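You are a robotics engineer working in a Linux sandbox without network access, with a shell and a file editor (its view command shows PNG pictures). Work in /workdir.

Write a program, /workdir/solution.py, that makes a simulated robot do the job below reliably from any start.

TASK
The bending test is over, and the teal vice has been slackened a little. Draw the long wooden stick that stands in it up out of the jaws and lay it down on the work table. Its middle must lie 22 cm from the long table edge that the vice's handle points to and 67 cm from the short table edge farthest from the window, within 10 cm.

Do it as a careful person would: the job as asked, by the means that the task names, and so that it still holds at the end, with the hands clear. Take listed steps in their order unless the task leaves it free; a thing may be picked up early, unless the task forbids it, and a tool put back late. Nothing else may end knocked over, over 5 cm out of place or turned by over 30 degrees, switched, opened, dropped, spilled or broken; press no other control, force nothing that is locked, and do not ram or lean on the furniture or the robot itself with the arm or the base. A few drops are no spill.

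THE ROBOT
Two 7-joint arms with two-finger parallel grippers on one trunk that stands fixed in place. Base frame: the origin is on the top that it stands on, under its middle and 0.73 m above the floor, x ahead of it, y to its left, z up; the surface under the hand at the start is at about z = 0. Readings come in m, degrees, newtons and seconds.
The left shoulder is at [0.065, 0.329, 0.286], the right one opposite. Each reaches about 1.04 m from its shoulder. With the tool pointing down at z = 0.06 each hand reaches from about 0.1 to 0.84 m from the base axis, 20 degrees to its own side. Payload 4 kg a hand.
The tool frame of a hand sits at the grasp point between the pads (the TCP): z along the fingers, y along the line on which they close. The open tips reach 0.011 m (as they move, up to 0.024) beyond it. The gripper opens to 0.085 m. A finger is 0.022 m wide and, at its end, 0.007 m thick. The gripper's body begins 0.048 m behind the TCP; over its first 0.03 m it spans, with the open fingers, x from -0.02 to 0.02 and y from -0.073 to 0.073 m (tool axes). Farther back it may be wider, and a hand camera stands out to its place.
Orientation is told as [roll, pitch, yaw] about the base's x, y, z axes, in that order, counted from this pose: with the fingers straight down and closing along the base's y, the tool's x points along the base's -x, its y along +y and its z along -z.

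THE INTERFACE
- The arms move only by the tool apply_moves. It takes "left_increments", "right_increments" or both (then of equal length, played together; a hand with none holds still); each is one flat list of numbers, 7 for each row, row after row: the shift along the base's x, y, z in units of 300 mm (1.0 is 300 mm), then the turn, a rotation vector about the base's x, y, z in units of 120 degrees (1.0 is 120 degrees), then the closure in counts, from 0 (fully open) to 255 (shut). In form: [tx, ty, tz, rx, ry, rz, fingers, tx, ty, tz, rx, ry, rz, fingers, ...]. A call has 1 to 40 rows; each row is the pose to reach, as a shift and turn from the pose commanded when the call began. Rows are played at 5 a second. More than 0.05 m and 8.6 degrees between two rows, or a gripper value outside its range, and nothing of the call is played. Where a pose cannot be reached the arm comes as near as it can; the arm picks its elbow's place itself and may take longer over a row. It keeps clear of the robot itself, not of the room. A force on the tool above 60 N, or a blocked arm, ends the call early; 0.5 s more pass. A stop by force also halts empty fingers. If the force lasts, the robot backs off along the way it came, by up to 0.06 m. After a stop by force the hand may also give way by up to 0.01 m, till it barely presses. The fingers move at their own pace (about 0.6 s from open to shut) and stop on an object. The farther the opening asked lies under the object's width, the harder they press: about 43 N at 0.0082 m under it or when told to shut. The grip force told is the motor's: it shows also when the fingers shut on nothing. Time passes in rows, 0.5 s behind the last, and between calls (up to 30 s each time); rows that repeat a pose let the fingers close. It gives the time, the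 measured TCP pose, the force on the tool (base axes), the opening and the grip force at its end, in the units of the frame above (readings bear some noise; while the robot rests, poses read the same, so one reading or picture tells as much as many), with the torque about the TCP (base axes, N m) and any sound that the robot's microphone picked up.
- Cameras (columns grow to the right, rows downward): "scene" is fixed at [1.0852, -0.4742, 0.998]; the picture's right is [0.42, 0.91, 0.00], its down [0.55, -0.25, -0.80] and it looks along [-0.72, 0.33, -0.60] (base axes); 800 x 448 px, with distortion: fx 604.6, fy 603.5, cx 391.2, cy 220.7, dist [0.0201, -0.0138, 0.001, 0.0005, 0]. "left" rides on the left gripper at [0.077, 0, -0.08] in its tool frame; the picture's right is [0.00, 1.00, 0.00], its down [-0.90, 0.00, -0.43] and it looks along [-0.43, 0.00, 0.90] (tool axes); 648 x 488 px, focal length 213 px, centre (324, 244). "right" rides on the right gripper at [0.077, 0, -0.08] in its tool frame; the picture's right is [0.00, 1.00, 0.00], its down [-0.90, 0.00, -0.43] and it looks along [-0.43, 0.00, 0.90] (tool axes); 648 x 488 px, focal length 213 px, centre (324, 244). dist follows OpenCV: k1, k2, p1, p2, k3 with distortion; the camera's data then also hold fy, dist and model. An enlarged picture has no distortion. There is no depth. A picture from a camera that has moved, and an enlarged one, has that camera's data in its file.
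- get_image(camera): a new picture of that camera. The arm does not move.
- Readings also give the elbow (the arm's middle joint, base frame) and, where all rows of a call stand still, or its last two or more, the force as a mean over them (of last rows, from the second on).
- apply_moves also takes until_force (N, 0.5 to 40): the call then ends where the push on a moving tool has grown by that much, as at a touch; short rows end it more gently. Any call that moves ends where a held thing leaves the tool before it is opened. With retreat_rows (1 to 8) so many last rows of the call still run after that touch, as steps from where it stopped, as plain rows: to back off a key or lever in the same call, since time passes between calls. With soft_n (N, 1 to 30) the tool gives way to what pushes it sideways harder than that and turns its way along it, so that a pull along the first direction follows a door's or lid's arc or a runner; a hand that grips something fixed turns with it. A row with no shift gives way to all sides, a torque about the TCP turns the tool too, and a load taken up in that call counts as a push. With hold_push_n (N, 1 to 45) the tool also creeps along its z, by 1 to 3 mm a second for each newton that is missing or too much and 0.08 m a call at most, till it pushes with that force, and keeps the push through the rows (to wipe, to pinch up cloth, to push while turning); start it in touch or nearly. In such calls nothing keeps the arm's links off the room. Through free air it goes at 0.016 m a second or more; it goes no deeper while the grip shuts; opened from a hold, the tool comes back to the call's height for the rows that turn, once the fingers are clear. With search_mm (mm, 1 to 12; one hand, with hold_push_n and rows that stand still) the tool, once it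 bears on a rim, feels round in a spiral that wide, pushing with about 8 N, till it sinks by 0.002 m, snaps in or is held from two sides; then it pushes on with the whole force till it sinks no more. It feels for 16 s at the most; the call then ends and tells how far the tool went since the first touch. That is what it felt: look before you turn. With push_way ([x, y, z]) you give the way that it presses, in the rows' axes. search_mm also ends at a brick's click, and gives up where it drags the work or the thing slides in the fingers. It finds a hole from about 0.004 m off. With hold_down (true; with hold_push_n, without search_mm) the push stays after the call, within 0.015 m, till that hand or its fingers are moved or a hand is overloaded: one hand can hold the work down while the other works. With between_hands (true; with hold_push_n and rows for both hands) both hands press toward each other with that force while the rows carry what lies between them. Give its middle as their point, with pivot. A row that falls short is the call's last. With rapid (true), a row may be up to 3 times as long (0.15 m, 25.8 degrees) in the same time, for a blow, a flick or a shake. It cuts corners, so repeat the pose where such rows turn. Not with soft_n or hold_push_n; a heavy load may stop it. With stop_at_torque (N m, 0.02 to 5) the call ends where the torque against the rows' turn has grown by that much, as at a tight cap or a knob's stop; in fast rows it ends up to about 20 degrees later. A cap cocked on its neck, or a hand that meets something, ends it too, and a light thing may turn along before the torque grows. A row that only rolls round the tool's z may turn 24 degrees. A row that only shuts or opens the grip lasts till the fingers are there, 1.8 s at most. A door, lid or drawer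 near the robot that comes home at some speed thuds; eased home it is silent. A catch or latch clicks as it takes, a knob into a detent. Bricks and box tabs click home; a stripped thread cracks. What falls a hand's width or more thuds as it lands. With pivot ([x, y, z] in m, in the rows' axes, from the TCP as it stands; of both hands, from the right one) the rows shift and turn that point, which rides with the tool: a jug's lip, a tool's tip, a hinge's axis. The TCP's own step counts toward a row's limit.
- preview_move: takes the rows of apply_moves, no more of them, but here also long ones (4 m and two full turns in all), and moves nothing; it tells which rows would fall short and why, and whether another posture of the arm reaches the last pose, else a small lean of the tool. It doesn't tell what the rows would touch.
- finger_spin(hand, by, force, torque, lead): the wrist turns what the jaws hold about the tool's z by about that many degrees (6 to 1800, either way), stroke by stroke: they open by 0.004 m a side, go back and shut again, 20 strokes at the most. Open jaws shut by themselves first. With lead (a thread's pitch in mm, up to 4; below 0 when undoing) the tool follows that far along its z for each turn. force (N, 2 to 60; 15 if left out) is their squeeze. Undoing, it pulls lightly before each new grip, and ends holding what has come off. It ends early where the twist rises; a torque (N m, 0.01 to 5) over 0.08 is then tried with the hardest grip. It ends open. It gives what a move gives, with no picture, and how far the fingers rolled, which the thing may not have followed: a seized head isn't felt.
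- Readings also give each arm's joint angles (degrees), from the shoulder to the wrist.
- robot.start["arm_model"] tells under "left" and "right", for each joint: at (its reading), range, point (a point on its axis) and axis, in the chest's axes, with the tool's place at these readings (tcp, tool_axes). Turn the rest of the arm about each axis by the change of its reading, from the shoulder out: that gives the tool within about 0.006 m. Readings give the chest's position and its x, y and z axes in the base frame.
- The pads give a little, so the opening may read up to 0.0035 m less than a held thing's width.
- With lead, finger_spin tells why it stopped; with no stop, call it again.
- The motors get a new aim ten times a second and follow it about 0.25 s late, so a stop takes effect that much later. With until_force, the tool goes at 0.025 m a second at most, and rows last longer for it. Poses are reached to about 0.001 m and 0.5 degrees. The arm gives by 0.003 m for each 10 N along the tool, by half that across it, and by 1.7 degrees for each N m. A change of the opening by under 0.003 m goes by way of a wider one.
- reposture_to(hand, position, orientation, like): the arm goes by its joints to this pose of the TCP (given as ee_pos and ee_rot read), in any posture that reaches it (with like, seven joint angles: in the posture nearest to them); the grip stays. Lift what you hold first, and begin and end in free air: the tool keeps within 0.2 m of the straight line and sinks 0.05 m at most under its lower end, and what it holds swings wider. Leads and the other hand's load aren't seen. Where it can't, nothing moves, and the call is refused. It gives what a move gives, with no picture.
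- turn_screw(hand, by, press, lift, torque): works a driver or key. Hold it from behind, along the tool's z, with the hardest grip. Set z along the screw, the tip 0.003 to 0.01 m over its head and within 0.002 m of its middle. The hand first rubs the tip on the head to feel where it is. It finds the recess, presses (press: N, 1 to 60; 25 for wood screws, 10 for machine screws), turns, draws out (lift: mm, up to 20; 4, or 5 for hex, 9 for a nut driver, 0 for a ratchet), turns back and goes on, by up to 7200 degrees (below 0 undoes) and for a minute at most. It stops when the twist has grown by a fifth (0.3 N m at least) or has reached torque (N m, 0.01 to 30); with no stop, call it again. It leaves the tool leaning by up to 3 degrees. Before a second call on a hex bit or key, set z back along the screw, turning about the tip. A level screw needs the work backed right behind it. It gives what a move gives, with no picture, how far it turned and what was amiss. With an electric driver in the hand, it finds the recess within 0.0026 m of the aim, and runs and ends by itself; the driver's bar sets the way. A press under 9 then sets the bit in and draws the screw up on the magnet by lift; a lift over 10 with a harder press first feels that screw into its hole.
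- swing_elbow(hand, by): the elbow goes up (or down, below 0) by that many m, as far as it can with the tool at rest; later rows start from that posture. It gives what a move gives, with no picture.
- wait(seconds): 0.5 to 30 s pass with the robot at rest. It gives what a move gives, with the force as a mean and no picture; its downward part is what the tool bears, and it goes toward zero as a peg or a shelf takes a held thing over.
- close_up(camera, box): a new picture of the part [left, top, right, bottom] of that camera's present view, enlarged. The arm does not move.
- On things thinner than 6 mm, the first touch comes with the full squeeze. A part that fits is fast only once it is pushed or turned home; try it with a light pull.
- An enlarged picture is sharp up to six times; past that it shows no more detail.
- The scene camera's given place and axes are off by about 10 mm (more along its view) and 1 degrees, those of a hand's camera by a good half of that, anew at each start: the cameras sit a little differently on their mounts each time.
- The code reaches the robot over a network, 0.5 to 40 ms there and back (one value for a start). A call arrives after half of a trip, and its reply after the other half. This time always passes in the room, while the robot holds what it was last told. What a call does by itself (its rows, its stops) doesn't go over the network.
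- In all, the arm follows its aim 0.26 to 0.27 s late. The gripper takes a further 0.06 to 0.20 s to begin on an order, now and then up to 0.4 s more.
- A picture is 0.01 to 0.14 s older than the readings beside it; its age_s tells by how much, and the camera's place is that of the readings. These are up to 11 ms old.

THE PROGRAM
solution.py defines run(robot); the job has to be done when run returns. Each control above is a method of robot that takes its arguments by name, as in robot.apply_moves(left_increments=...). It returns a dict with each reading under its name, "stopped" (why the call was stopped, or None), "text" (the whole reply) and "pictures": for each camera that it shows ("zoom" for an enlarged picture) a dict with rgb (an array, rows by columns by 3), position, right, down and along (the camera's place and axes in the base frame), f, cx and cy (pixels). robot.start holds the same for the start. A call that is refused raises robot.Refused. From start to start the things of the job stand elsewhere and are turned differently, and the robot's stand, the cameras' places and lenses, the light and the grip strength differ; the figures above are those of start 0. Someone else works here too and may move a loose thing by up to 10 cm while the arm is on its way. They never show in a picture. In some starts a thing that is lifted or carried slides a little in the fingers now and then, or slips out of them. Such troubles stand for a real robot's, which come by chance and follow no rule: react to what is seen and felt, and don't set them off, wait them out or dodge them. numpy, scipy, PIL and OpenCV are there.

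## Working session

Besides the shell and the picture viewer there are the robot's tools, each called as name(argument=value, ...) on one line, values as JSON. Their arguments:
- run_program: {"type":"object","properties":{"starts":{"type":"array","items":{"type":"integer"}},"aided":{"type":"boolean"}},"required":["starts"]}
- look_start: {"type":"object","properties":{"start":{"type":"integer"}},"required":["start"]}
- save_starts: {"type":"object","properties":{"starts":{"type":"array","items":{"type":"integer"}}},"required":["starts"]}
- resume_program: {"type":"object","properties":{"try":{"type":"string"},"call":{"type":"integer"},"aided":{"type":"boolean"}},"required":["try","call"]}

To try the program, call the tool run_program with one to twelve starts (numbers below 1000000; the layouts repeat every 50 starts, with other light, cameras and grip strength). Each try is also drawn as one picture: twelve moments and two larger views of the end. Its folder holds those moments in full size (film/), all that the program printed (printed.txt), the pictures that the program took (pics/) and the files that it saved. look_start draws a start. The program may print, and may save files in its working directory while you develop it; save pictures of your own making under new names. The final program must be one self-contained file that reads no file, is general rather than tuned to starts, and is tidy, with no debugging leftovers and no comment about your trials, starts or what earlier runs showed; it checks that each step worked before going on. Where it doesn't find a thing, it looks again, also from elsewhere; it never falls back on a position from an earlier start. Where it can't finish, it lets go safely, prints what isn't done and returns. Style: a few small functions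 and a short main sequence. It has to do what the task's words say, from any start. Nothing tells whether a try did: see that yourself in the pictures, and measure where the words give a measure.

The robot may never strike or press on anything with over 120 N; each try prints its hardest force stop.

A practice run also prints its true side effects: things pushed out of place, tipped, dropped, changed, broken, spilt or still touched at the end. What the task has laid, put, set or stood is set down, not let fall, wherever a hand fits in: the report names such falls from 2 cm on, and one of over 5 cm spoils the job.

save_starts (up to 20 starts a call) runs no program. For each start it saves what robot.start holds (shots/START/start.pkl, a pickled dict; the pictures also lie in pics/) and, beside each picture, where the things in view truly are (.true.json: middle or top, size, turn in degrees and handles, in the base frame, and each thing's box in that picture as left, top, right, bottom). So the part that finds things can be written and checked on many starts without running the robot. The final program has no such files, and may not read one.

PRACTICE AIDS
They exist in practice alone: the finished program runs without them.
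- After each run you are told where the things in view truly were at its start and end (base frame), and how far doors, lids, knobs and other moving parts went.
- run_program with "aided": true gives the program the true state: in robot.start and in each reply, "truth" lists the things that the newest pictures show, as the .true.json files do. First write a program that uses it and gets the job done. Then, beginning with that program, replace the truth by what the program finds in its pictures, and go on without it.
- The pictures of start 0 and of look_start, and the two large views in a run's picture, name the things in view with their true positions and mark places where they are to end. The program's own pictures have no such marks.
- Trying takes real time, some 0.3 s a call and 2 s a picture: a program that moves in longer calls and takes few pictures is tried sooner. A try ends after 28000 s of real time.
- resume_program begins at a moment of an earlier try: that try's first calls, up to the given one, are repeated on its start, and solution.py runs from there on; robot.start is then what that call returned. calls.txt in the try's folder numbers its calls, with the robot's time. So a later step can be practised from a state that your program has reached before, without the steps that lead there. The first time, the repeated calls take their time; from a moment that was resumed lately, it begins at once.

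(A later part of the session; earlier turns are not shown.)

run_program(starts=[11,12,14,15,16,19,50,51,52,53,54,55])

```text
start 11: the program ran to its end; ended at 69 s after 39 calls; force stops 0; side effects: none; picture: runs/007_start11/film.png
truly, at the start (base frame, m): long wooden stick middle [0.335, 0.272, 0.308], turned 0.0 degrees; work table top [0.285, -0.14, 0.0], turned 0.0 degrees; long wooden stick middle [0.335, 0.272, 0.419], turned to -0.0 degrees (shut 0.0, open 100.0); long wooden stick middle [0.335, 0.272, 0.475], turned to -0.0 degrees (shut 0.0, open 100.0); long wooden stick middle [0.335, 0.272, 0.363], turned to -0.0 degrees (shut 0.0, open 100.0); long wooden stick middle [0.335, 0.272, 0.531], turned to -0.0 degrees (shut 0.0, open 100.0); long wooden stick middle [0.335, 0.272, 0.587], turned to 0.0 degrees (shut 0.0, open 100.0); long wooden stick middle [0.335, 0.272, 0.252], turned to 0.0 degrees (shut 0.0, open 100.0); long wooden stick middle [0.334, 0.272, 0.196], turned to 0.0 degrees (shut 0.0, open 100.0); long wooden stick middle [0.334, 0.272, 0.14], turned to 0.0 degrees (shut 0.0, open 100.0); long wooden stick middle [0.334, 0.272, 0.084], turned to 0.0 degrees (shut 0.0, open 100.0); pine block middle [0.4, 0.02, 0.019], turned 0.0 degrees; vice jaw middle [0.31, 0.294, 0.047], slid to 0.0065 (shut 0.0, open 0.036); tape measure middle [0.4, -0.15, 0.033], turned 30.0 degrees; spare wooden stick middle [0.589, -0.006, 0.003], turned to -0.0 degrees (shut 0.0, open 100.0); spare wooden stick middle [0.591, 0.049, 0.003], turned to -0.0 degrees (shut 0.0, open 100.0)
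truly, at the end (base frame, m): long wooden stick middle [0.148, -0.051, 0.005], turned 0.0 degrees; work table top [0.285, -0.14, 0.0], turned 0.0 degrees; pine block middle [0.4, 0.02, 0.019], turned 0.0 degrees; tape measure middle [0.4, -0.15, 0.033], turned 30.0 degrees; spare wooden stick middle [0.589, -0.006, 0.003], turned to -0.0 degrees (shut 0.0, open 100.0); short wooden stick middle [0.125, 0.672, 0.003], turned to 0.0 degrees (shut 0.0, open 100.0); short wooden stick middle [0.157, 0.621, 0.003], turned to 0.0 degrees (shut 0.0, open 100.0); spare wooden stick middle [0.588, -0.062, 0.003], turned to -0.0 degrees (shut 0.0, open 100.0); stick offcut middle [0.32, -0.045, 0.003], turned -15.0 degrees; spare wooden stick middle [0.591, 0.049, 0.003], turned to -0.0 degrees (shut 0.0, open 100.0); ruler middle [0.525, -0.15, 0.002], turned 90.0 degrees; spare wooden stick middle [0.587, -0.118, 0.003], turned to -0.0 degrees (shut 0.0, open 100.0); short wooden stick middle [0.19, 0.571, 0.003], turned -57.0 degrees
truly, parts that move: long wooden stick turns from 0 (shut) to 100 (open) degrees: -0 at the start, -0 to -0 on the way, -0 at the end; long wooden stick turns from 0 (shut) to 100 (open) degrees: -0 at the start, -0 to -0 on the way, -0 at the end; long wooden stick turns from 0 (shut) to 100 (open) degrees: -0 at the start, -0 to -0 on the way, -0 at the end; long wooden stick turns from 0 (shut) to 100 (open) degrees: -0 at the start, -0 to -0 on the way, -0 at the end; long wooden stick turns from 0 (shut) to 100 (open) degrees: 0 at the start, 0 to 0 on the way, 0 at the end; long wooden stick turns from 0 (shut) to 100 (open) degrees: 0 at the start, 0 to 0 on the way, 0 at the end; long wooden stick turns from 0 (shut) to 100 (open) degrees: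 0 at the start, 0 to 0 on the way, 0 at the end; long wooden stick turns from 0 (shut) to 100 (open) degrees: 0 at the start, 0 to 0.1 on the way, 0.1 at the end
[ 0.146 -0.057  0.004] [ 0.144 -0.049  0.   ]

start 12: the program ran to its end; ended at 70 s after 39 calls; force stops 0; side effects: none; picture: runs/007_start12/film.png
truly, at the start (base frame, m): long wooden stick middle [0.335, 0.272, 0.308], turned 0.0 degrees; work table top [0.285, -0.14, 0.0], turned 0.0 degrees; long wooden stick middle [0.335, 0.272, 0.475], turned to -0.0 degrees (shut 0.0, open 100.0); long wooden stick middle [0.335, 0.272, 0.419], turned to -0.0 degrees (shut 0.0, open 100.0); long wooden stick middle [0.335, 0.272, 0.531], turned to -0.0 degrees (shut 0.0, open 100.0); long wooden stick middle [0.335, 0.272, 0.363], turned to -0.0 degrees (shut 0.0, open 100.0); long wooden stick middle [0.335, 0.272, 0.587], turned to 0.0 degrees (shut 0.0, open 100.0); long wooden stick middle [0.335, 0.272, 0.252], turned to 0.0 degrees (shut 0.0, open 100.0); long wooden stick middle [0.334, 0.272, 0.196], turned to 0.0 degrees (shut 0.0, open 100.0); long wooden stick middle [0.334, 0.272, 0.14], turned to 0.0 degrees (shut 0.0, open 100.0); long wooden stick middle [0.334, 0.272, 0.084], turned to 0.0 degrees (shut 0.0, open 100.0); pine block middle [0.4, 0.02, 0.019], turned 0.0 degrees; vice jaw middle [0.31, 0.294, 0.047], slid to 0.0065 (shut 0.0, open 0.036); vice handle middle [0.251, 0.294, 0.05], turned to 780.0 degrees (shut 0.0, open 4368.0); long wooden stick middle [0.334, 0.272, 0.028], turned to 0.0 degrees (shut 0.0, open 100.0); spare wooden stick middle [0.591, 0.049, 0.003], turned to -0.0 degrees (shut 0.0, open 100.0)
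truly, at the end (base frame, m): long wooden stick middle [0.144, -0.034, 0.005], turned 0.0 degrees; work table top [0.285, -0.14, 0.0], turned 0.0 degrees; pine block middle [0.4, 0.02, 0.019], turned 0.0 degrees; tape measure middle [0.4, -0.15, 0.033], turned 30.0 degrees; spare wooden stick middle [0.589, -0.006, 0.003], turned to -0.0 degrees (shut 0.0, open 100.0); spare wooden stick middle [0.588, -0.062, 0.003], turned to -0.0 degrees (shut 0.0, open 100.0); stick offcut middle [0.32, -0.045, 0.003], turned -15.0 degrees; spare wooden stick middle [0.591, 0.049, 0.003], turned to -0.0 degrees (shut 0.0, open 100.0); ruler middle [0.525, -0.15, 0.002], turned 90.0 degrees; spare wooden stick middle [0.587, -0.118, 0.003], turned to -0.0 degrees (shut 0.0, open 100.0); short wooden stick middle [0.238, 0.603, 0.003], turned to 0.0 degrees (shut 0.0, open 100.0)
truly, parts that move: long wooden stick turns from 0 (shut) to 100 (open) degrees: -0 at the start, -0 to -0 on the way, -0 at the end; long wooden stick turns from 0 (shut) to 100 (open) degrees: -0 at the start, -0 to -0 on the way, -0 at the end; long wooden stick turns from 0 (shut) to 100 (open) degrees: -0 at the start, -0 to -0 on the way, -0 at the end; long wooden stick turns from 0 (shut) to 100 (open) degrees: -0 at the start, -0 to -0 on the way, -0 at the end; long wooden stick turns from 0 (shut) to 100 (open) degrees: 0 at the start, 0 to 0 on the way, 0 at the end; long wooden stick turns from 0 (shut) to 100 (open) degrees: 0 at the start, 0 to 0 on the way, 0 at the end; long wooden stick turns from 0 (shut) to 100 (open) degrees: 0 at the start, 0 to 0 on the way, 0 at the end; long wooden stick turns from 0 (shut) to 100 (open) degrees: 0 at the start, 0 to 0 on the way, 0 at the end
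[ 0.144 -0.031  0.004] [ 0.144 -0.032  0.   ]

start 14: the program ran to its end; ended at 69 s after 39 calls; force stops 0; side effects: none; picture: runs/007_start14/film.png
truly, at the start (base frame, m): long wooden stick middle [0.335, 0.272, 0.308], turned 0.0 degrees; work table top [0.285, -0.14, 0.0], turned 0.0 degrees; long wooden stick middle [0.335, 0.272, 0.475], turned to -0.0 degrees (shut 0.0, open 100.0); long wooden stick middle [0.335, 0.272, 0.531], turned to -0.0 degrees (shut 0.0, open 100.0); long wooden stick middle [0.335, 0.272, 0.419], turned to -0.0 degrees (shut 0.0, open 100.0); long wooden stick middle [0.335, 0.272, 0.587], turned to 0.0 degrees (shut 0.0, open 100.0); long wooden stick middle [0.335, 0.272, 0.363], turned to -0.0 degrees (shut 0.0, open 100.0); long wooden stick middle [0.335, 0.272, 0.252], turned to 0.0 degrees (shut 0.0, open 100.0); long wooden stick middle [0.334, 0.272, 0.196], turned to 0.0 degrees (shut 0.0, open 100.0); long wooden stick middle [0.334, 0.272, 0.14], turned to 0.0 degrees (shut 0.0, open 100.0); long wooden stick middle [0.334, 0.272, 0.084], turned to 0.0 degrees (shut 0.0, open 100.0); pine block middle [0.4, 0.02, 0.019], turned 0.0 degrees
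truly, at the end (base frame, m): long wooden stick middle [0.144, -0.042, 0.005], turned 0.0 degrees; work table top [0.285, -0.14, 0.0], turned 0.0 degrees; pine block middle [0.4, 0.02, 0.019], turned 0.0 degrees; tape measure middle [0.4, -0.15, 0.033], turned 30.0 degrees; spare wooden stick middle [0.589, -0.006, 0.003], turned to -0.0 degrees (shut 0.0, open 100.0); spare wooden stick middle [0.588, -0.062, 0.003], turned to -0.0 degrees (shut 0.0, open 100.0); short wooden stick middle [0.19, 0.603, 0.003], turned to 0.0 degrees (shut 0.0, open 100.0); stick offcut middle [0.32, -0.045, 0.003], turned -15.0 degrees; spare wooden stick middle [0.591, 0.049, 0.003], turned to -0.0 degrees (shut 0.0, open 100.0); short wooden stick middle [0.222, 0.552, 0.003], turned to 0.0 degrees (shut 0.0, open 100.0); ruler middle [0.525, -0.15, 0.002], turned 90.0 degrees; spare wooden stick middle [0.587, -0.118, 0.003], turned to -0.0 degrees (shut 0.0, open 100.0)
truly, parts that move: long wooden stick turns from 0 (shut) to 100 (open) degrees: -0 at the start, -0 to -0 on the way, -0 at the end; long wooden stick turns from 0 (shut) to 100 (open) degrees: -0 at the start, -0 to -0 on the way, -0 at the end; long wooden stick turns from 0 (shut) to 100 (open) degrees: -0 at the start, -0 to -0 on the way, -0 at the end; long wooden stick turns from 0 (shut) to 100 (open) degrees: 0 at the start, 0 to 0 on the way, 0 at the end; long wooden stick turns from 0 (shut) to 100 (open) degrees: -0 at the start, -0 to -0 on the way, -0 at the end; long wooden stick turns from 0 (shut) to 100 (open) degrees: 0 at the start, 0 to 0 on the way, 0 at the end; long wooden stick turns from 0 (shut) to 100 (open) degrees: 0 at the start, 0 to 0 on the way, 0 at the end; long wooden stick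 turns from 0 (shut) to 100 (open) degrees: 0 at the start, 0 to 0.1 on the way, 0.1 at the end
[ 0.144 -0.044  0.004] [ 0.144 -0.041  0.   ]

start 15: the program ran to its end; ended at 69 s after 39 calls; force stops 0; side effects: none; picture: runs/007_start15/film.png
truly, at the start (base frame, m): long wooden stick middle [0.335, 0.272, 0.308], turned 0.0 degrees; work table top [0.285, -0.14, 0.0], turned 0.0 degrees; long wooden stick middle [0.335, 0.272, 0.475], turned to -0.0 degrees (shut 0.0, open 100.0); long wooden stick middle [0.335, 0.272, 0.531], turned to -0.0 degrees (shut 0.0, open 100.0); long wooden stick middle [0.335, 0.272, 0.419], turned to -0.0 degrees (shut 0.0, open 100.0); long wooden stick middle [0.335, 0.272, 0.587], turned to 0.0 degrees (shut 0.0, open 100.0); long wooden stick middle [0.335, 0.272, 0.363], turned to -0.0 degrees (shut 0.0, open 100.0); long wooden stick middle [0.335, 0.272, 0.252], turned to 0.0 degrees (shut 0.0, open 100.0); long wooden stick middle [0.334, 0.272, 0.196], turned to 0.0 degrees (shut 0.0, open 100.0); long wooden stick middle [0.334, 0.272, 0.14], turned to 0.0 degrees (shut 0.0, open 100.0); long wooden stick middle [0.334, 0.272, 0.084], turned to 0.0 degrees (shut 0.0, open 100.0); vice handle middle [0.251, 0.294, 0.05], turned to 780.0 degrees (shut 0.0, open 4368.0); vice jaw middle [0.31, 0.294, 0.047], slid to 0.0065 (shut 0.0, open 0.036)
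truly, at the end (base frame, m): long wooden stick middle [0.14, -0.038, 0.005], turned 1.0 degrees; work table top [0.285, -0.14, 0.0], turned 0.0 degrees; pine block middle [0.4, 0.02, 0.019], turned 0.0 degrees; tape measure middle [0.4, -0.15, 0.033], turned 30.0 degrees; spare wooden stick middle [0.589, -0.006, 0.003], turned to -0.0 degrees (shut 0.0, open 100.0); spare wooden stick middle [0.588, -0.062, 0.003], turned to -0.0 degrees (shut 0.0, open 100.0); stick offcut middle [0.32, -0.045, 0.003], turned -15.0 degrees; spare wooden stick middle [0.591, 0.049, 0.003], turned to -0.0 degrees (shut 0.0, open 100.0); ruler middle [0.525, -0.15, 0.002], turned 90.0 degrees; spare wooden stick middle [0.587, -0.118, 0.003], turned to -0.0 degrees (shut 0.0, open 100.0); vice handle middle [0.251, 0.294, 0.05], turned to 780.0 degrees (shut 0.0, open 4368.0)
truly, parts that move: long wooden stick turns from 0 (shut) to 100 (open) degrees: -0 at the start, -0 to -0 on the way, -0 at the end; long wooden stick turns from 0 (shut) to 100 (open) degrees: -0 at the start, -0 to -0 on the way, -0 at the end; long wooden stick turns from 0 (shut) to 100 (open) degrees: -0 at the start, -0 to -0 on the way, -0 at the end; long wooden stick turns from 0 (shut) to 100 (open) degrees: 0 at the start, 0 to 0 on the way, 0 at the end; long wooden stick turns from 0 (shut) to 100 (open) degrees: -0 at the start, -0 to -0 on the way, -0 at the end; long wooden stick turns from 0 (shut) to 100 (open) degrees: 0 at the start, 0 to 0 on the way, 0 at the end; long wooden stick turns from 0 (shut) to 100 (open) degrees: 0 at the start, 0 to 0 on the way, 0 at the end; long wooden stick turns from 0 (shut) to 100 (open) degrees: 0 at the start, 0 to 0 on the way, -0 at the end
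[ 0.137 -0.038  0.004] [ 0.14  -0.037  0.   ]

start 16: the program crashed; ended at 41 s after 22 calls; force stops 0; side effects: long stick is still touched; picture: runs/007_start16/film.png
truly, at the start (base frame, m): long wooden stick middle [0.335, 0.322, 0.308], turned 0.0 degrees; work table top [0.285, -0.09, 0.0], turned 0.0 degrees; long wooden stick middle [0.335, 0.322, 0.419], turned to -0.0 degrees (shut 0.0, open 100.0); long wooden stick middle [0.335, 0.322, 0.475], turned to -0.0 degrees (shut 0.0, open 100.0); long wooden stick middle [0.335, 0.322, 0.363], turned to -0.0 degrees (shut 0.0, open 100.0); long wooden stick middle [0.335, 0.322, 0.531], turned to -0.0 degrees (shut 0.0, open 100.0); long wooden stick middle [0.335, 0.322, 0.587], turned to 0.0 degrees (shut 0.0, open 100.0); long wooden stick middle [0.335, 0.322, 0.252], turned to 0.0 degrees (shut 0.0, open 100.0); long wooden stick middle [0.334, 0.322, 0.196], turned to 0.0 degrees (shut 0.0, open 100.0); long wooden stick middle [0.334, 0.322, 0.14], turned to 0.0 degrees (shut 0.0, open 100.0); long wooden stick middle [0.334, 0.322, 0.084], turned to 0.0 degrees (shut 0.0, open 100.0); pine block middle [0.4, 0.07, 0.019], turned 0.0 degrees; vice jaw middle [0.31, 0.344, 0.047], slid to 0.0065 (shut 0.0, open 0.036); tape measure middle [0.4, -0.1, 0.033], turned 30.0 degrees; vice handle middle [0.251, 0.344, 0.05], turned to 780.0 degrees (shut 0.0, open 4368.0); spare wooden stick middle [0.589, 0.044, 0.003], turned to -0.0 degrees (shut 0.0, open 100.0)
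truly, at the end (base frame, m): long wooden stick middle [0.339, 0.32, 0.319], turned -2.0 degrees; work table top [0.285, -0.09, 0.0], turned 0.0 degrees; long wooden stick middle [0.341, 0.32, 0.374], turned to 0.0 degrees (shut 0.0, open 100.0); long wooden stick middle [0.338, 0.321, 0.263], turned to -0.1 degrees (shut 0.0, open 100.0); long wooden stick middle [0.343, 0.32, 0.43], turned to 0.0 degrees (shut 0.0, open 100.0); long wooden stick middle [0.336, 0.321, 0.207], turned to -0.3 degrees (shut 0.0, open 100.0); long wooden stick middle [0.344, 0.32, 0.486], turned to 0.0 degrees (shut 0.0, open 100.0); long wooden stick middle [0.335, 0.321, 0.151], turned to -0.4 degrees (shut 0.0, open 100.0); long wooden stick middle [0.346, 0.319, 0.542], turned to 0.0 degrees (shut 0.0, open 100.0); long wooden stick middle [0.335, 0.321, 0.095], turned to -0.6 degrees (shut 0.0, open 100.0); long wooden stick middle [0.347, 0.319, 0.598], turned to 0.0 degrees (shut 0.0, open 100.0); vice jaw middle [0.31, 0.344, 0.047], slid to 0.0065 (shut 0.0, open 0.036); vice handle middle [0.251, 0.344, 0.05], turned to 780.0 degrees (shut 0.0, open 4368.0); pine block middle [0.4, 0.07, 0.019], turned 0.0 degrees; stick offcut middle [0.29, 0.085, 0.003], turned 5.0 degrees; short wooden stick middle [0.147, 0.451, 0.003], turned to -0.0 degrees (shut 0.0, open 100.0)
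truly, parts that move: long wooden stick turns from 0 (shut) to 100 (open) degrees: -0 at the start, -0 to -0 on the way, -0 at the end; long wooden stick turns from 0 (shut) to 100 (open) degrees: -0 at the start, -0 to -0 on the way, -0 at the end; long wooden stick turns from 0 (shut) to 100 (open) degrees: -0 at the start, -0 to -0 on the way, -0 at the end; long wooden stick turns from 0 (shut) to 100 (open) degrees: -0 at the start, -0 to -0 on the way, -0 at the end; long wooden stick turns from 0 (shut) to 100 (open) degrees: 0 at the start, 0 to 0 on the way, 0 at the end; long wooden stick turns from 0 (shut) to 100 (open) degrees: 0 at the start, 0 to 0 on the way, 0 at the end; long wooden stick turns from 0 (shut) to 100 (open) degrees: 0 at the start, 0 to 0 on the way, 0 at the end; long wooden stick turns from 0 (shut) to 100 (open) degrees: 0 at the start, 0 to 0.1 on the way, 0.1 at the end
Traceback (most recent call last):
  File "solution.py", line 424, in run
    draw_out(right, stick, table, views)
    ~~~~~~~~^^^^^^^^^^^^^^^^^^^^^^^^^^^^
  File "solution.py", line 394, in draw_out
    hand.move(hand.position + 0.14 * stick.axis, step=0.015)
    ~~~~~~~~~^^^^^^^^^^^^^^^^^^^^^^^^^^^^^^^^^^^^^^^^^^^^^^^
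  File "solution.py", line 322, in move
    raise Trouble(self.reading["stopped"])
<run_path>.Trouble: stopped in row 7 (right hand): the arm was blocked; the commanded pose is now the measured one

start 19: the program ran to its end; ended at 70 s after 39 calls; force stops 0; side effects: none; picture: runs/007_start19/film.png
truly, at the start (base frame, m): long wooden stick middle [0.335, 0.272, 0.308], turned 0.0 degrees; work table top [0.285, -0.14, 0.0], turned 0.0 degrees; long wooden stick middle [0.335, 0.272, 0.419], turned to -0.0 degrees (shut 0.0, open 100.0); long wooden stick middle [0.335, 0.272, 0.475], turned to -0.0 degrees (shut 0.0, open 100.0); long wooden stick middle [0.335, 0.272, 0.363], turned to -0.0 degrees (shut 0.0, open 100.0); long wooden stick middle [0.335, 0.272, 0.531], turned to -0.0 degrees (shut 0.0, open 100.0); long wooden stick middle [0.335, 0.272, 0.587], turned to 0.0 degrees (shut 0.0, open 100.0); long wooden stick middle [0.335, 0.272, 0.252], turned to 0.0 degrees (shut 0.0, open 100.0); long wooden stick middle [0.334, 0.272, 0.196], turned to 0.0 degrees (shut 0.0, open 100.0); long wooden stick middle [0.334, 0.272, 0.14], turned to 0.0 degrees (shut 0.0, open 100.0); long wooden stick middle [0.334, 0.272, 0.084], turned to 0.0 degrees (shut 0.0, open 100.0); vice jaw middle [0.31, 0.294, 0.047], slid to 0.0065 (shut 0.0, open 0.036); vice handle middle [0.251, 0.294, 0.05], turned to 780.0 degrees (shut 0.0, open 4368.0); long wooden stick middle [0.334, 0.272, 0.028], turned to 0.0 degrees (shut 0.0, open 100.0); pine block middle [0.4, 0.02, 0.019], turned 0.0 degrees
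truly, at the end (base frame, m): long wooden stick middle [0.141, -0.042, 0.005], turned 1.0 degrees; work table top [0.285, -0.14, 0.0], turned 0.0 degrees; pine block middle [0.4, 0.02, 0.019], turned 0.0 degrees; tape measure middle [0.4, -0.15, 0.033], turned 30.0 degrees; spare wooden stick middle [0.589, -0.006, 0.003], turned to -0.0 degrees (shut 0.0, open 100.0); spare wooden stick middle [0.588, -0.062, 0.003], turned to -0.0 degrees (shut 0.0, open 100.0); stick offcut middle [0.32, -0.045, 0.003], turned -15.0 degrees; spare wooden stick middle [0.591, 0.049, 0.003], turned to -0.0 degrees (shut 0.0, open 100.0); ruler middle [0.525, -0.15, 0.002], turned 90.0 degrees; spare wooden stick middle [0.587, -0.118, 0.003], turned to -0.0 degrees (shut 0.0, open 100.0)
truly, parts that move: long wooden stick turns from 0 (shut) to 100 (open) degrees: -0 at the start, -0 to -0 on the way, -0 at the end; long wooden stick turns from 0 (shut) to 100 (open) degrees: -0 at the start, -0 to -0 on the way, -0 at the end; long wooden stick turns from 0 (shut) to 100 (open) degrees: -0 at the start, -0 to -0 on the way, -0 at the end; long wooden stick turns from 0 (shut) to 100 (open) degrees: -0 at the start, -0 to -0 on the way, -0 at the end; long wooden stick turns from 0 (shut) to 100 (open) degrees: 0 at the start, 0 to 0 on the way, 0 at the end; long wooden stick turns from 0 (shut) to 100 (open) degrees: 0 at the start, 0 to 0 on the way, 0 at the end; long wooden stick turns from 0 (shut) to 100 (open) degrees: 0 at the start, 0 to 0 on the way, 0 at the end; long wooden stick turns from 0 (shut) to 100 (open) degrees: 0 at the start, 0 to 0.2 on the way, 0.2 at the end
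[ 0.139 -0.043  0.004] [ 0.14  -0.039  0.   ]

start 50: the program ran to its end; ended at 70 s after 39 calls; force stops 0; side effects: none; picture: runs/007_start50/film.png
truly, at the start (base frame, m): long wooden stick middle [0.335, 0.272, 0.308], turned 0.0 degrees; work table top [0.285, -0.14, 0.0], turned 0.0 degrees; long wooden stick middle [0.335, 0.272, 0.475], turned to -0.0 degrees (shut 0.0, open 100.0); long wooden stick middle [0.335, 0.272, 0.531], turned to -0.0 degrees (shut 0.0, open 100.0); long wooden stick middle [0.335, 0.272, 0.419], turned to -0.0 degrees (shut 0.0, open 100.0); long wooden stick middle [0.335, 0.272, 0.587], turned to 0.0 degrees (shut 0.0, open 100.0); long wooden stick middle [0.335, 0.272, 0.363], turned to -0.0 degrees (shut 0.0, open 100.0); long wooden stick middle [0.335, 0.272, 0.252], turned to 0.0 degrees (shut 0.0, open 100.0); long wooden stick middle [0.334, 0.272, 0.196], turned to 0.0 degrees (shut 0.0, open 100.0); long wooden stick middle [0.334, 0.272, 0.14], turned to 0.0 degrees (shut 0.0, open 100.0); pine block middle [0.4, 0.02, 0.019], turned 0.0 degrees; tape measure middle [0.4, -0.15, 0.033], turned 30.0 degrees; long wooden stick middle [0.334, 0.272, 0.084], turned to 0.0 degrees (shut 0.0, open 100.0); spare wooden stick middle [0.589, -0.006, 0.003], turned to -0.0 degrees (shut 0.0, open 100.0); spare wooden stick middle [0.588, -0.062, 0.003], turned to -0.0 degrees (shut 0.0, open 100.0); stick offcut middle [0.32, -0.045, 0.003], turned -15.0 degrees
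truly, at the end (base frame, m): long wooden stick middle [0.145, -0.036, 0.005], turned 0.0 degrees; work table top [0.285, -0.14, 0.0], turned 0.0 degrees; pine block middle [0.4, 0.02, 0.019], turned 0.0 degrees; tape measure middle [0.4, -0.15, 0.033], turned 30.0 degrees; spare wooden stick middle [0.589, -0.006, 0.003], turned to -0.0 degrees (shut 0.0, open 100.0); spare wooden stick middle [0.588, -0.062, 0.003], turned to -0.0 degrees (shut 0.0, open 100.0); stick offcut middle [0.32, -0.045, 0.003], turned -15.0 degrees; spare wooden stick middle [0.591, 0.049, 0.003], turned to -0.0 degrees (shut 0.0, open 100.0); ruler middle [0.525, -0.15, 0.002], turned 90.0 degrees; short wooden stick middle [0.112, 0.552, 0.003], turned to 0.0 degrees (shut 0.0, open 100.0); spare wooden stick middle [0.587, -0.118, 0.003], turned to -0.0 degrees (shut 0.0, open 100.0); short wooden stick middle [0.145, 0.502, 0.003], turned -57.0 degrees; short wooden stick middle [0.08, 0.603, 0.003], turned to 0.0 degrees (shut 0.0, open 100.0)
truly, parts that move: long wooden stick turns from 0 (shut) to 100 (open) degrees: -0 at the start, -0 to -0 on the way, -0 at the end; long wooden stick turns from 0 (shut) to 100 (open) degrees: -0 at the start, -0 to -0 on the way, -0 at the end; long wooden stick turns from 0 (shut) to 100 (open) degrees: -0 at the start, -0 to -0 on the way, -0 at the end; long wooden stick turns from 0 (shut) to 100 (open) degrees: 0 at the start, 0 to 0 on the way, 0 at the end; long wooden stick turns from 0 (shut) to 100 (open) degrees: -0 at the start, -0 to -0 on the way, -0 at the end; long wooden stick turns from 0 (shut) to 100 (open) degrees: 0 at the start, 0 to 0 on the way, 0 at the end; long wooden stick turns from 0 (shut) to 100 (open) degrees: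 0 at the start, 0 to 0 on the way, 0 at the end; long wooden stick turns from 0 (shut) to 100 (open) degrees: 0 at the start, 0 to 0 on the way, 0 at the end
[ 0.14  -0.034  0.004] [ 0.14  -0.036  0.   ]

start 51: the program ran to its end; ended at 69 s after 39 calls; force stops 0; side effects: none; picture: runs/007_start51/film.png
truly, at the start (base frame, m): long wooden stick middle [0.335, 0.272, 0.308], turned 0.0 degrees; work table top [0.285, -0.14, 0.0], turned 0.0 degrees; long wooden stick middle [0.335, 0.272, 0.531], turned to -0.0 degrees (shut 0.0, open 100.0); long wooden stick middle [0.335, 0.272, 0.475], turned to -0.0 degrees (shut 0.0, open 100.0); long wooden stick middle [0.335, 0.272, 0.587], turned to 0.0 degrees (shut 0.0, open 100.0); long wooden stick middle [0.335, 0.272, 0.419], turned to -0.0 degrees (shut 0.0, open 100.0); long wooden stick middle [0.335, 0.272, 0.363], turned to -0.0 degrees (shut 0.0, open 100.0); long wooden stick middle [0.335, 0.272, 0.252], turned to 0.0 degrees (shut 0.0, open 100.0); long wooden stick middle [0.334, 0.272, 0.196], turned to 0.0 degrees (shut 0.0, open 100.0); long wooden stick middle [0.334, 0.272, 0.14], turned to 0.0 degrees (shut 0.0, open 100.0); pine block middle [0.4, 0.02, 0.019], turned 0.0 degrees; long wooden stick middle [0.334, 0.272, 0.084], turned to 0.0 degrees (shut 0.0, open 100.0); spare wooden stick middle [0.591, 0.049, 0.003], turned to -0.0 degrees (shut 0.0, open 100.0); spare wooden stick middle [0.589, -0.006, 0.003], turned to -0.0 degrees (shut 0.0, open 100.0); tape measure middle [0.4, -0.15, 0.033], turned 30.0 degrees; stick offcut middle [0.29, 0.035, 0.003], turned 5.0 degrees
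truly, at the end (base frame, m): long wooden stick middle [0.144, -0.026, 0.005], turned 0.0 degrees; work table top [0.285, -0.14, 0.0], turned 0.0 degrees; pine block middle [0.4, 0.02, 0.019], turned 0.0 degrees; tape measure middle [0.4, -0.15, 0.033], turned 30.0 degrees; spare wooden stick middle [0.589, -0.006, 0.003], turned to -0.0 degrees (shut 0.0, open 100.0); short wooden stick middle [0.157, 0.486, 0.003], turned to 0.0 degrees (shut 0.0, open 100.0); spare wooden stick middle [0.588, -0.062, 0.003], turned to -0.0 degrees (shut 0.0, open 100.0); stick offcut middle [0.32, -0.045, 0.003], turned -15.0 degrees; short wooden stick middle [0.125, 0.537, 0.003], turned to 0.0 degrees (shut 0.0, open 100.0); spare wooden stick middle [0.591, 0.049, 0.003], turned to -0.0 degrees (shut 0.0, open 100.0); short wooden stick middle [0.19, 0.436, 0.003], turned -57.0 degrees; ruler middle [0.525, -0.15, 0.002], turned 90.0 degrees; spare wooden stick middle [0.587, -0.118, 0.003], turned to -0.0 degrees (shut 0.0, open 100.0); vice handle middle [0.251, 0.294, 0.05], turned to 780.0 degrees (shut 0.0, open 4368.0)
truly, parts that move: long wooden stick turns from 0 (shut) to 100 (open) degrees: -0 at the start, -0 to -0 on the way, 0 at the end; long wooden stick turns from 0 (shut) to 100 (open) degrees: -0 at the start, -0 to -0 on the way, 0 at the end; long wooden stick turns from 0 (shut) to 100 (open) degrees: 0 at the start, 0 to 0 on the way, 0 at the end; long wooden stick turns from 0 (shut) to 100 (open) degrees: -0 at the start, -0 to -0 on the way, 0 at the end; long wooden stick turns from 0 (shut) to 100 (open) degrees: -0 at the start, -0 to -0 on the way, -0 at the end; long wooden stick turns from 0 (shut) to 100 (open) degrees: 0 at the start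, 0 to 0 on the way, 0 at the end; long wooden stick turns from 0 (shut) to 100 (open) degrees: 0 at the start, 0 to 0 on the way, 0 at the end; long wooden stick turns from 0 (shut) to 100 (open) degrees: 0 at the start, 0 to 0 on the way, -0 at the end
[ 0.144 -0.018  0.004] [ 0.144 -0.024  0.   ]

start 52: the program crashed; ended at 41 s after 22 calls; force stops 0; side effects: long stick is still touched; long stick len7 is still touched; picture: runs/007_start52/film.png
truly, at the start (base frame, m): long wooden stick middle [0.285, 0.272, 0.308], turned 0.0 degrees; work table top [0.235, -0.14, 0.0], turned 0.0 degrees; long wooden stick middle [0.285, 0.272, 0.419], turned to -0.0 degrees (shut 0.0, open 100.0); long wooden stick middle [0.285, 0.272, 0.475], turned to -0.0 degrees (shut 0.0, open 100.0); long wooden stick middle [0.285, 0.272, 0.363], turned to -0.0 degrees (shut 0.0, open 100.0); long wooden stick middle [0.285, 0.272, 0.531], turned to -0.0 degrees (shut 0.0, open 100.0); long wooden stick middle [0.285, 0.272, 0.587], turned to 0.0 degrees (shut 0.0, open 100.0); long wooden stick middle [0.285, 0.272, 0.252], turned to 0.0 degrees (shut 0.0, open 100.0); long wooden stick middle [0.284, 0.272, 0.196], turned to 0.0 degrees (shut 0.0, open 100.0); long wooden stick middle [0.284, 0.272, 0.14], turned to 0.0 degrees (shut 0.0, open 100.0); long wooden stick middle [0.284, 0.272, 0.084], turned to 0.0 degrees (shut 0.0, open 100.0); vice jaw middle [0.26, 0.294, 0.047], slid to 0.0065 (shut 0.0, open 0.036); vice handle middle [0.201, 0.294, 0.05], turned to 780.0 degrees (shut 0.0, open 4368.0); short wooden stick middle [0.308, 0.401, 0.003], turned to -0.0 degrees (shut 0.0, open 100.0); long wooden stick middle [0.284, 0.272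, 0.028], turned to 0.0 degrees (shut 0.0, open 100.0); short wooden stick middle [0.276, 0.452, 0.003], turned to -0.0 degrees (shut 0.0, open 100.0)
truly, at the end (base frame, m): long wooden stick middle [0.291, 0.271, 0.318], turned -1.0 degrees; work table top [0.235, -0.14, 0.0], turned 0.0 degrees; long wooden stick middle [0.293, 0.271, 0.374], turned to -0.0 degrees (shut 0.0, open 100.0); long wooden stick middle [0.289, 0.271, 0.263], turned to 0.1 degrees (shut 0.0, open 100.0); long wooden stick middle [0.295, 0.272, 0.43], turned to 0.0 degrees (shut 0.0, open 100.0); long wooden stick middle [0.287, 0.271, 0.207], turned to -0.2 degrees (shut 0.0, open 100.0); long wooden stick middle [0.297, 0.272, 0.486], turned to 0.0 degrees (shut 0.0, open 100.0); long wooden stick middle [0.285, 0.271, 0.151], turned to -0.6 degrees (shut 0.0, open 100.0); long wooden stick middle [0.299, 0.272, 0.542], turned to 0.0 degrees (shut 0.0, open 100.0); long wooden stick middle [0.285, 0.271, 0.095], turned to -1.0 degrees (shut 0.0, open 100.0); long wooden stick middle [0.301, 0.272, 0.598], turned to 0.0 degrees (shut 0.0, open 100.0); vice jaw middle [0.26, 0.294, 0.047], slid to 0.0065 (shut 0.0, open 0.036); vice handle middle [0.201, 0.294, 0.05], turned to 780.0 degrees (shut 0.0, open 4368.0); short wooden stick middle [0.308, 0.401, 0.003], turned to -0.0 degrees (shut 0.0, open 100.0); short wooden stick middle [0.276, 0.452, 0.003], turned to -0.0 degrees (shut 0.0, open 100.0); pine block middle [0.35, 0.02, 0.019], turned 0.0 degrees
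truly, parts that move: long wooden stick turns from 0 (shut) to 100 (open) degrees: -0 at the start, -0 to -0 on the way, -0 at the end; long wooden stick turns from 0 (shut) to 100 (open) degrees: -0 at the start, -0 to -0 on the way, -0 at the end; long wooden stick turns from 0 (shut) to 100 (open) degrees: -0 at the start, -0 to -0 on the way, -0 at the end; long wooden stick turns from 0 (shut) to 100 (open) degrees: -0 at the start, -0 to -0 on the way, -0 at the end; long wooden stick turns from 0 (shut) to 100 (open) degrees: 0 at the start, 0 to 0 on the way, 0 at the end; long wooden stick turns from 0 (shut) to 100 (open) degrees: 0 at the start, 0 to 0 on the way, 0 at the end; long wooden stick turns from 0 (shut) to 100 (open) degrees: 0 at the start, 0 to 0 on the way, -0 at the end; long wooden stick turns from 0 (shut) to 100 (open) degrees: 0 at the start, 0 to 0 on the way, 0 at the end
Traceback (most recent call last):
  File "solution.py", line 424, in run
    draw_out(right, stick, table, views)
    ~~~~~~~~^^^^^^^^^^^^^^^^^^^^^^^^^^^^
  File "solution.py", line 394, in draw_out
    hand.move(hand.position + 0.14 * stick.axis, step=0.015)
    ~~~~~~~~~^^^^^^^^^^^^^^^^^^^^^^^^^^^^^^^^^^^^^^^^^^^^^^^
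  File "solution.py", line 322, in move
    raise Trouble(self.reading["stopped"])
<run_path>.Trouble: stopped in row 7 (right hand): the arm was blocked; the commanded pose is now the measured one

start 53: the program ran to its end; ended at 69 s after 39 calls; force stops 0; side effects: none; picture: runs/007_start53/film.png
truly, at the start (base frame, m): long wooden stick middle [0.335, 0.322, 0.308], turned 0.0 degrees; work table top [0.285, -0.09, 0.0], turned 0.0 degrees; long wooden stick middle [0.335, 0.322, 0.419], turned to -0.0 degrees (shut 0.0, open 100.0); long wooden stick middle [0.335, 0.322, 0.475], turned to -0.0 degrees (shut 0.0, open 100.0); long wooden stick middle [0.335, 0.322, 0.363], turned to -0.0 degrees (shut 0.0, open 100.0); long wooden stick middle [0.335, 0.322, 0.531], turned to -0.0 degrees (shut 0.0, open 100.0); long wooden stick middle [0.335, 0.322, 0.587], turned to 0.0 degrees (shut 0.0, open 100.0); long wooden stick middle [0.335, 0.322, 0.252], turned to 0.0 degrees (shut 0.0, open 100.0); long wooden stick middle [0.334, 0.322, 0.196], turned to 0.0 degrees (shut 0.0, open 100.0); long wooden stick middle [0.334, 0.322, 0.14], turned to 0.0 degrees (shut 0.0, open 100.0); long wooden stick middle [0.334, 0.322, 0.084], turned to 0.0 degrees (shut 0.0, open 100.0); vice jaw middle [0.31, 0.344, 0.047], slid to 0.0065 (shut 0.0, open 0.036); pine block middle [0.4, 0.07, 0.019], turned 0.0 degrees; vice handle middle [0.251, 0.344, 0.05], turned to 780.0 degrees (shut 0.0, open 4368.0); long wooden stick middle [0.334, 0.322, 0.028], turned to 0.0 degrees (shut 0.0, open 100.0); tape measure middle [0.4, -0.1, 0.033], turned 30.0 degrees
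truly, at the end (base frame, m): long wooden stick middle [0.148, -0.005, 0.005], turned -1.0 degrees; work table top [0.285, -0.09, 0.0], turned 0.0 degrees; tape measure middle [0.4, -0.1, 0.033], turned 30.0 degrees; pine block middle [0.4, 0.07, 0.019], turned 0.0 degrees; ruler middle [0.525, -0.1, 0.002], turned 90.0 degrees; spare wooden stick middle [0.588, -0.012, 0.003], turned to -0.0 degrees (shut 0.0, open 100.0); spare wooden stick middle [0.587, -0.068, 0.003], turned to -0.0 degrees (shut 0.0, open 100.0); stick offcut middle [0.32, 0.005, 0.003], turned -15.0 degrees; spare wooden stick middle [0.589, 0.044, 0.003], turned to -0.0 degrees (shut 0.0, open 100.0); spare wooden stick middle [0.586, -0.124, 0.003], turned to -0.0 degrees (shut 0.0, open 100.0)
truly, parts that move: long wooden stick turns from 0 (shut) to 100 (open) degrees: -0 at the start, -0 to -0 on the way, -0 at the end; long wooden stick turns from 0 (shut) to 100 (open) degrees: -0 at the start, -0 to -0 on the way, -0 at the end; long wooden stick turns from 0 (shut) to 100 (open) degrees: -0 at the start, -0 to -0 on the way, -0 at the end; long wooden stick turns from 0 (shut) to 100 (open) degrees: -0 at the start, -0 to -0 on the way, -0 at the end; long wooden stick turns from 0 (shut) to 100 (open) degrees: 0 at the start, 0 to 0 on the way, 0 at the end; long wooden stick turns from 0 (shut) to 100 (open) degrees: 0 at the start, 0 to 0 on the way, -0 at the end; long wooden stick turns from 0 (shut) to 100 (open) degrees: 0 at the start, 0 to 0 on the way, -0 at the end; long wooden stick turns from 0 (shut) to 100 (open) degrees: 0 at the start, 0 to 0 on the way, 0 at the end
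[ 0.144 -0.014  0.004] [ 0.14  -0.005  0.   ]

start 54: the program ran to its end; ended at 69 s after 39 calls; force stops 0; side effects: none; picture: runs/007_start54/film.png
truly, at the start (base frame, m): long wooden stick middle [0.335, 0.322, 0.308], turned 0.0 degrees; work table top [0.285, -0.09, 0.0], turned 0.0 degrees; long wooden stick middle [0.335, 0.322, 0.475], turned to -0.0 degrees (shut 0.0, open 100.0); long wooden stick middle [0.335, 0.322, 0.419], turned to -0.0 degrees (shut 0.0, open 100.0); long wooden stick middle [0.335, 0.322, 0.531], turned to -0.0 degrees (shut 0.0, open 100.0); long wooden stick middle [0.335, 0.322, 0.363], turned to -0.0 degrees (shut 0.0, open 100.0); long wooden stick middle [0.335, 0.322, 0.587], turned to 0.0 degrees (shut 0.0, open 100.0); long wooden stick middle [0.335, 0.322, 0.252], turned to 0.0 degrees (shut 0.0, open 100.0); long wooden stick middle [0.334, 0.322, 0.196], turned to 0.0 degrees (shut 0.0, open 100.0); long wooden stick middle [0.334, 0.322, 0.14], turned to 0.0 degrees (shut 0.0, open 100.0); long wooden stick middle [0.334, 0.322, 0.084], turned to 0.0 degrees (shut 0.0, open 100.0); vice jaw middle [0.31, 0.344, 0.047], slid to 0.0065 (shut 0.0, open 0.036); vice handle middle [0.251, 0.344, 0.05], turned to 780.0 degrees (shut 0.0, open 4368.0); tape measure middle [0.4, -0.1, 0.033], turned 30.0 degrees
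truly, at the end (base frame, m): long wooden stick middle [0.148, 0.015, 0.005], turned 0.0 degrees; work table top [0.285, -0.09, 0.0], turned 0.0 degrees; tape measure middle [0.4, -0.1, 0.033], turned 30.0 degrees; pine block middle [0.4, 0.07, 0.019], turned 0.0 degrees; ruler middle [0.525, -0.1, 0.002], turned 90.0 degrees; spare wooden stick middle [0.588, -0.012, 0.003], turned to -0.0 degrees (shut 0.0, open 100.0); short wooden stick middle [0.219, 0.602, 0.003], turned to 0.0 degrees (shut 0.0, open 100.0); spare wooden stick middle [0.587, -0.068, 0.003], turned to -0.0 degrees (shut 0.0, open 100.0); short wooden stick middle [0.187, 0.653, 0.003], turned to 0.0 degrees (shut 0.0, open 100.0); stick offcut middle [0.32, 0.005, 0.003], turned -15.0 degrees; spare wooden stick middle [0.589, 0.044, 0.003], turned to -0.0 degrees (shut 0.0, open 100.0); short wooden stick middle [0.252, 0.552, 0.003], turned -57.0 degrees; spare wooden stick middle [0.586, -0.124, 0.003], turned to -0.0 degrees (shut 0.0, open 100.0)
truly, parts that move: long wooden stick turns from 0 (shut) to 100 (open) degrees: -0 at the start, -0 to -0 on the way, -0 at the end; long wooden stick turns from 0 (shut) to 100 (open) degrees: -0 at the start, -0 to -0 on the way, -0 at the end; long wooden stick turns from 0 (shut) to 100 (open) degrees: -0 at the start, -0 to -0 on the way, -0 at the end; long wooden stick turns from 0 (shut) to 100 (open) degrees: -0 at the start, -0 to -0 on the way, -0 at the end; long wooden stick turns from 0 (shut) to 100 (open) degrees: 0 at the start, 0 to 0 on the way, 0 at the end; long wooden stick turns from 0 (shut) to 100 (open) degrees: 0 at the start, 0 to 0 on the way, 0 at the end; long wooden stick turns from 0 (shut) to 100 (open) degrees: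 0 at the start, 0 to 0 on the way, 0 at the end; long wooden stick turns from 0 (shut) to 100 (open) degrees: 0 at the start, 0 to 0 on the way, 0 at the end
[0.146 0.015 0.004] [0.144 0.016 0.   ]

start 55: the program ran to its end; ended at 70 s after 39 calls; force stops 0; side effects: none; picture: runs/007_start55/film.png
truly, at the start (base frame, m): long wooden stick middle [0.335, 0.272, 0.308], turned 0.0 degrees; work table top [0.285, -0.14, 0.0], turned 0.0 degrees; long wooden stick middle [0.335, 0.272, 0.419], turned to -0.0 degrees (shut 0.0, open 100.0); long wooden stick middle [0.335, 0.272, 0.475], turned to -0.0 degrees (shut 0.0, open 100.0); long wooden stick middle [0.335, 0.272, 0.363], turned to -0.0 degrees (shut 0.0, open 100.0); long wooden stick middle [0.335, 0.272, 0.531], turned to -0.0 degrees (shut 0.0, open 100.0); long wooden stick middle [0.335, 0.272, 0.587], turned to 0.0 degrees (shut 0.0, open 100.0); long wooden stick middle [0.335, 0.272, 0.252], turned to 0.0 degrees (shut 0.0, open 100.0); long wooden stick middle [0.334, 0.272, 0.196], turned to 0.0 degrees (shut 0.0, open 100.0); long wooden stick middle [0.334, 0.272, 0.14], turned to 0.0 degrees (shut 0.0, open 100.0); long wooden stick middle [0.334, 0.272, 0.084], turned to 0.0 degrees (shut 0.0, open 100.0); vice jaw middle [0.31, 0.294, 0.047], slid to 0.0065 (shut 0.0, open 0.036); vice handle middle [0.251, 0.294, 0.05], turned to 780.0 degrees (shut 0.0, open 4368.0); pine block middle [0.4, 0.02, 0.019], turned 0.0 degrees; long wooden stick middle [0.334, 0.272, 0.028], turned to 0.0 degrees (shut 0.0, open 100.0); tape measure middle [0.4, -0.15, 0.033], turned 30.0 degrees
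truly, at the end (base frame, m): long wooden stick middle [0.144, -0.042, 0.005], turned -1.0 degrees; work table top [0.285, -0.14, 0.0], turned 0.0 degrees; pine block middle [0.4, 0.02, 0.019], turned 0.0 degrees; tape measure middle [0.4, -0.15, 0.033], turned 30.0 degrees; spare wooden stick middle [0.589, -0.006, 0.003], turned to -0.0 degrees (shut 0.0, open 100.0); spare wooden stick middle [0.588, -0.062, 0.003], turned to -0.0 degrees (shut 0.0, open 100.0); stick offcut middle [0.32, -0.045, 0.003], turned -15.0 degrees; spare wooden stick middle [0.591, 0.049, 0.003], turned to -0.0 degrees (shut 0.0, open 100.0); ruler middle [0.525, -0.15, 0.002], turned 90.0 degrees; spare wooden stick middle [0.587, -0.118, 0.003], turned to -0.0 degrees (shut 0.0, open 100.0)
truly, parts that move: long wooden stick turns from 0 (shut) to 100 (open) degrees: -0 at the start, -0 to -0 on the way, 0 at the end; long wooden stick turns from 0 (shut) to 100 (open) degrees: -0 at the start, -0 to -0 on the way, 0 at the end; long wooden stick turns from 0 (shut) to 100 (open) degrees: -0 at the start, -0 to -0 on the way, 0 at the end; long wooden stick turns from 0 (shut) to 100 (open) degrees: -0 at the start, -0 to -0 on the way, 0 at the end; long wooden stick turns from 0 (shut) to 100 (open) degrees: 0 at the start, 0 to 0 on the way, 0 at the end; long wooden stick turns from 0 (shut) to 100 (open) degrees: 0 at the start, 0 to 0.1 on the way, 0.1 at the end; long wooden stick turns from 0 (shut) to 100 (open) degrees: 0 at the start, 0 to 0 on the way, 0 at the end; long wooden stick turns from 0 (shut) to 100 (open) degrees: 0 at the start, 0 to 0 on the way, 0 at the end
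[ 0.143 -0.046  0.004] [ 0.144 -0.041  0.   ]
```

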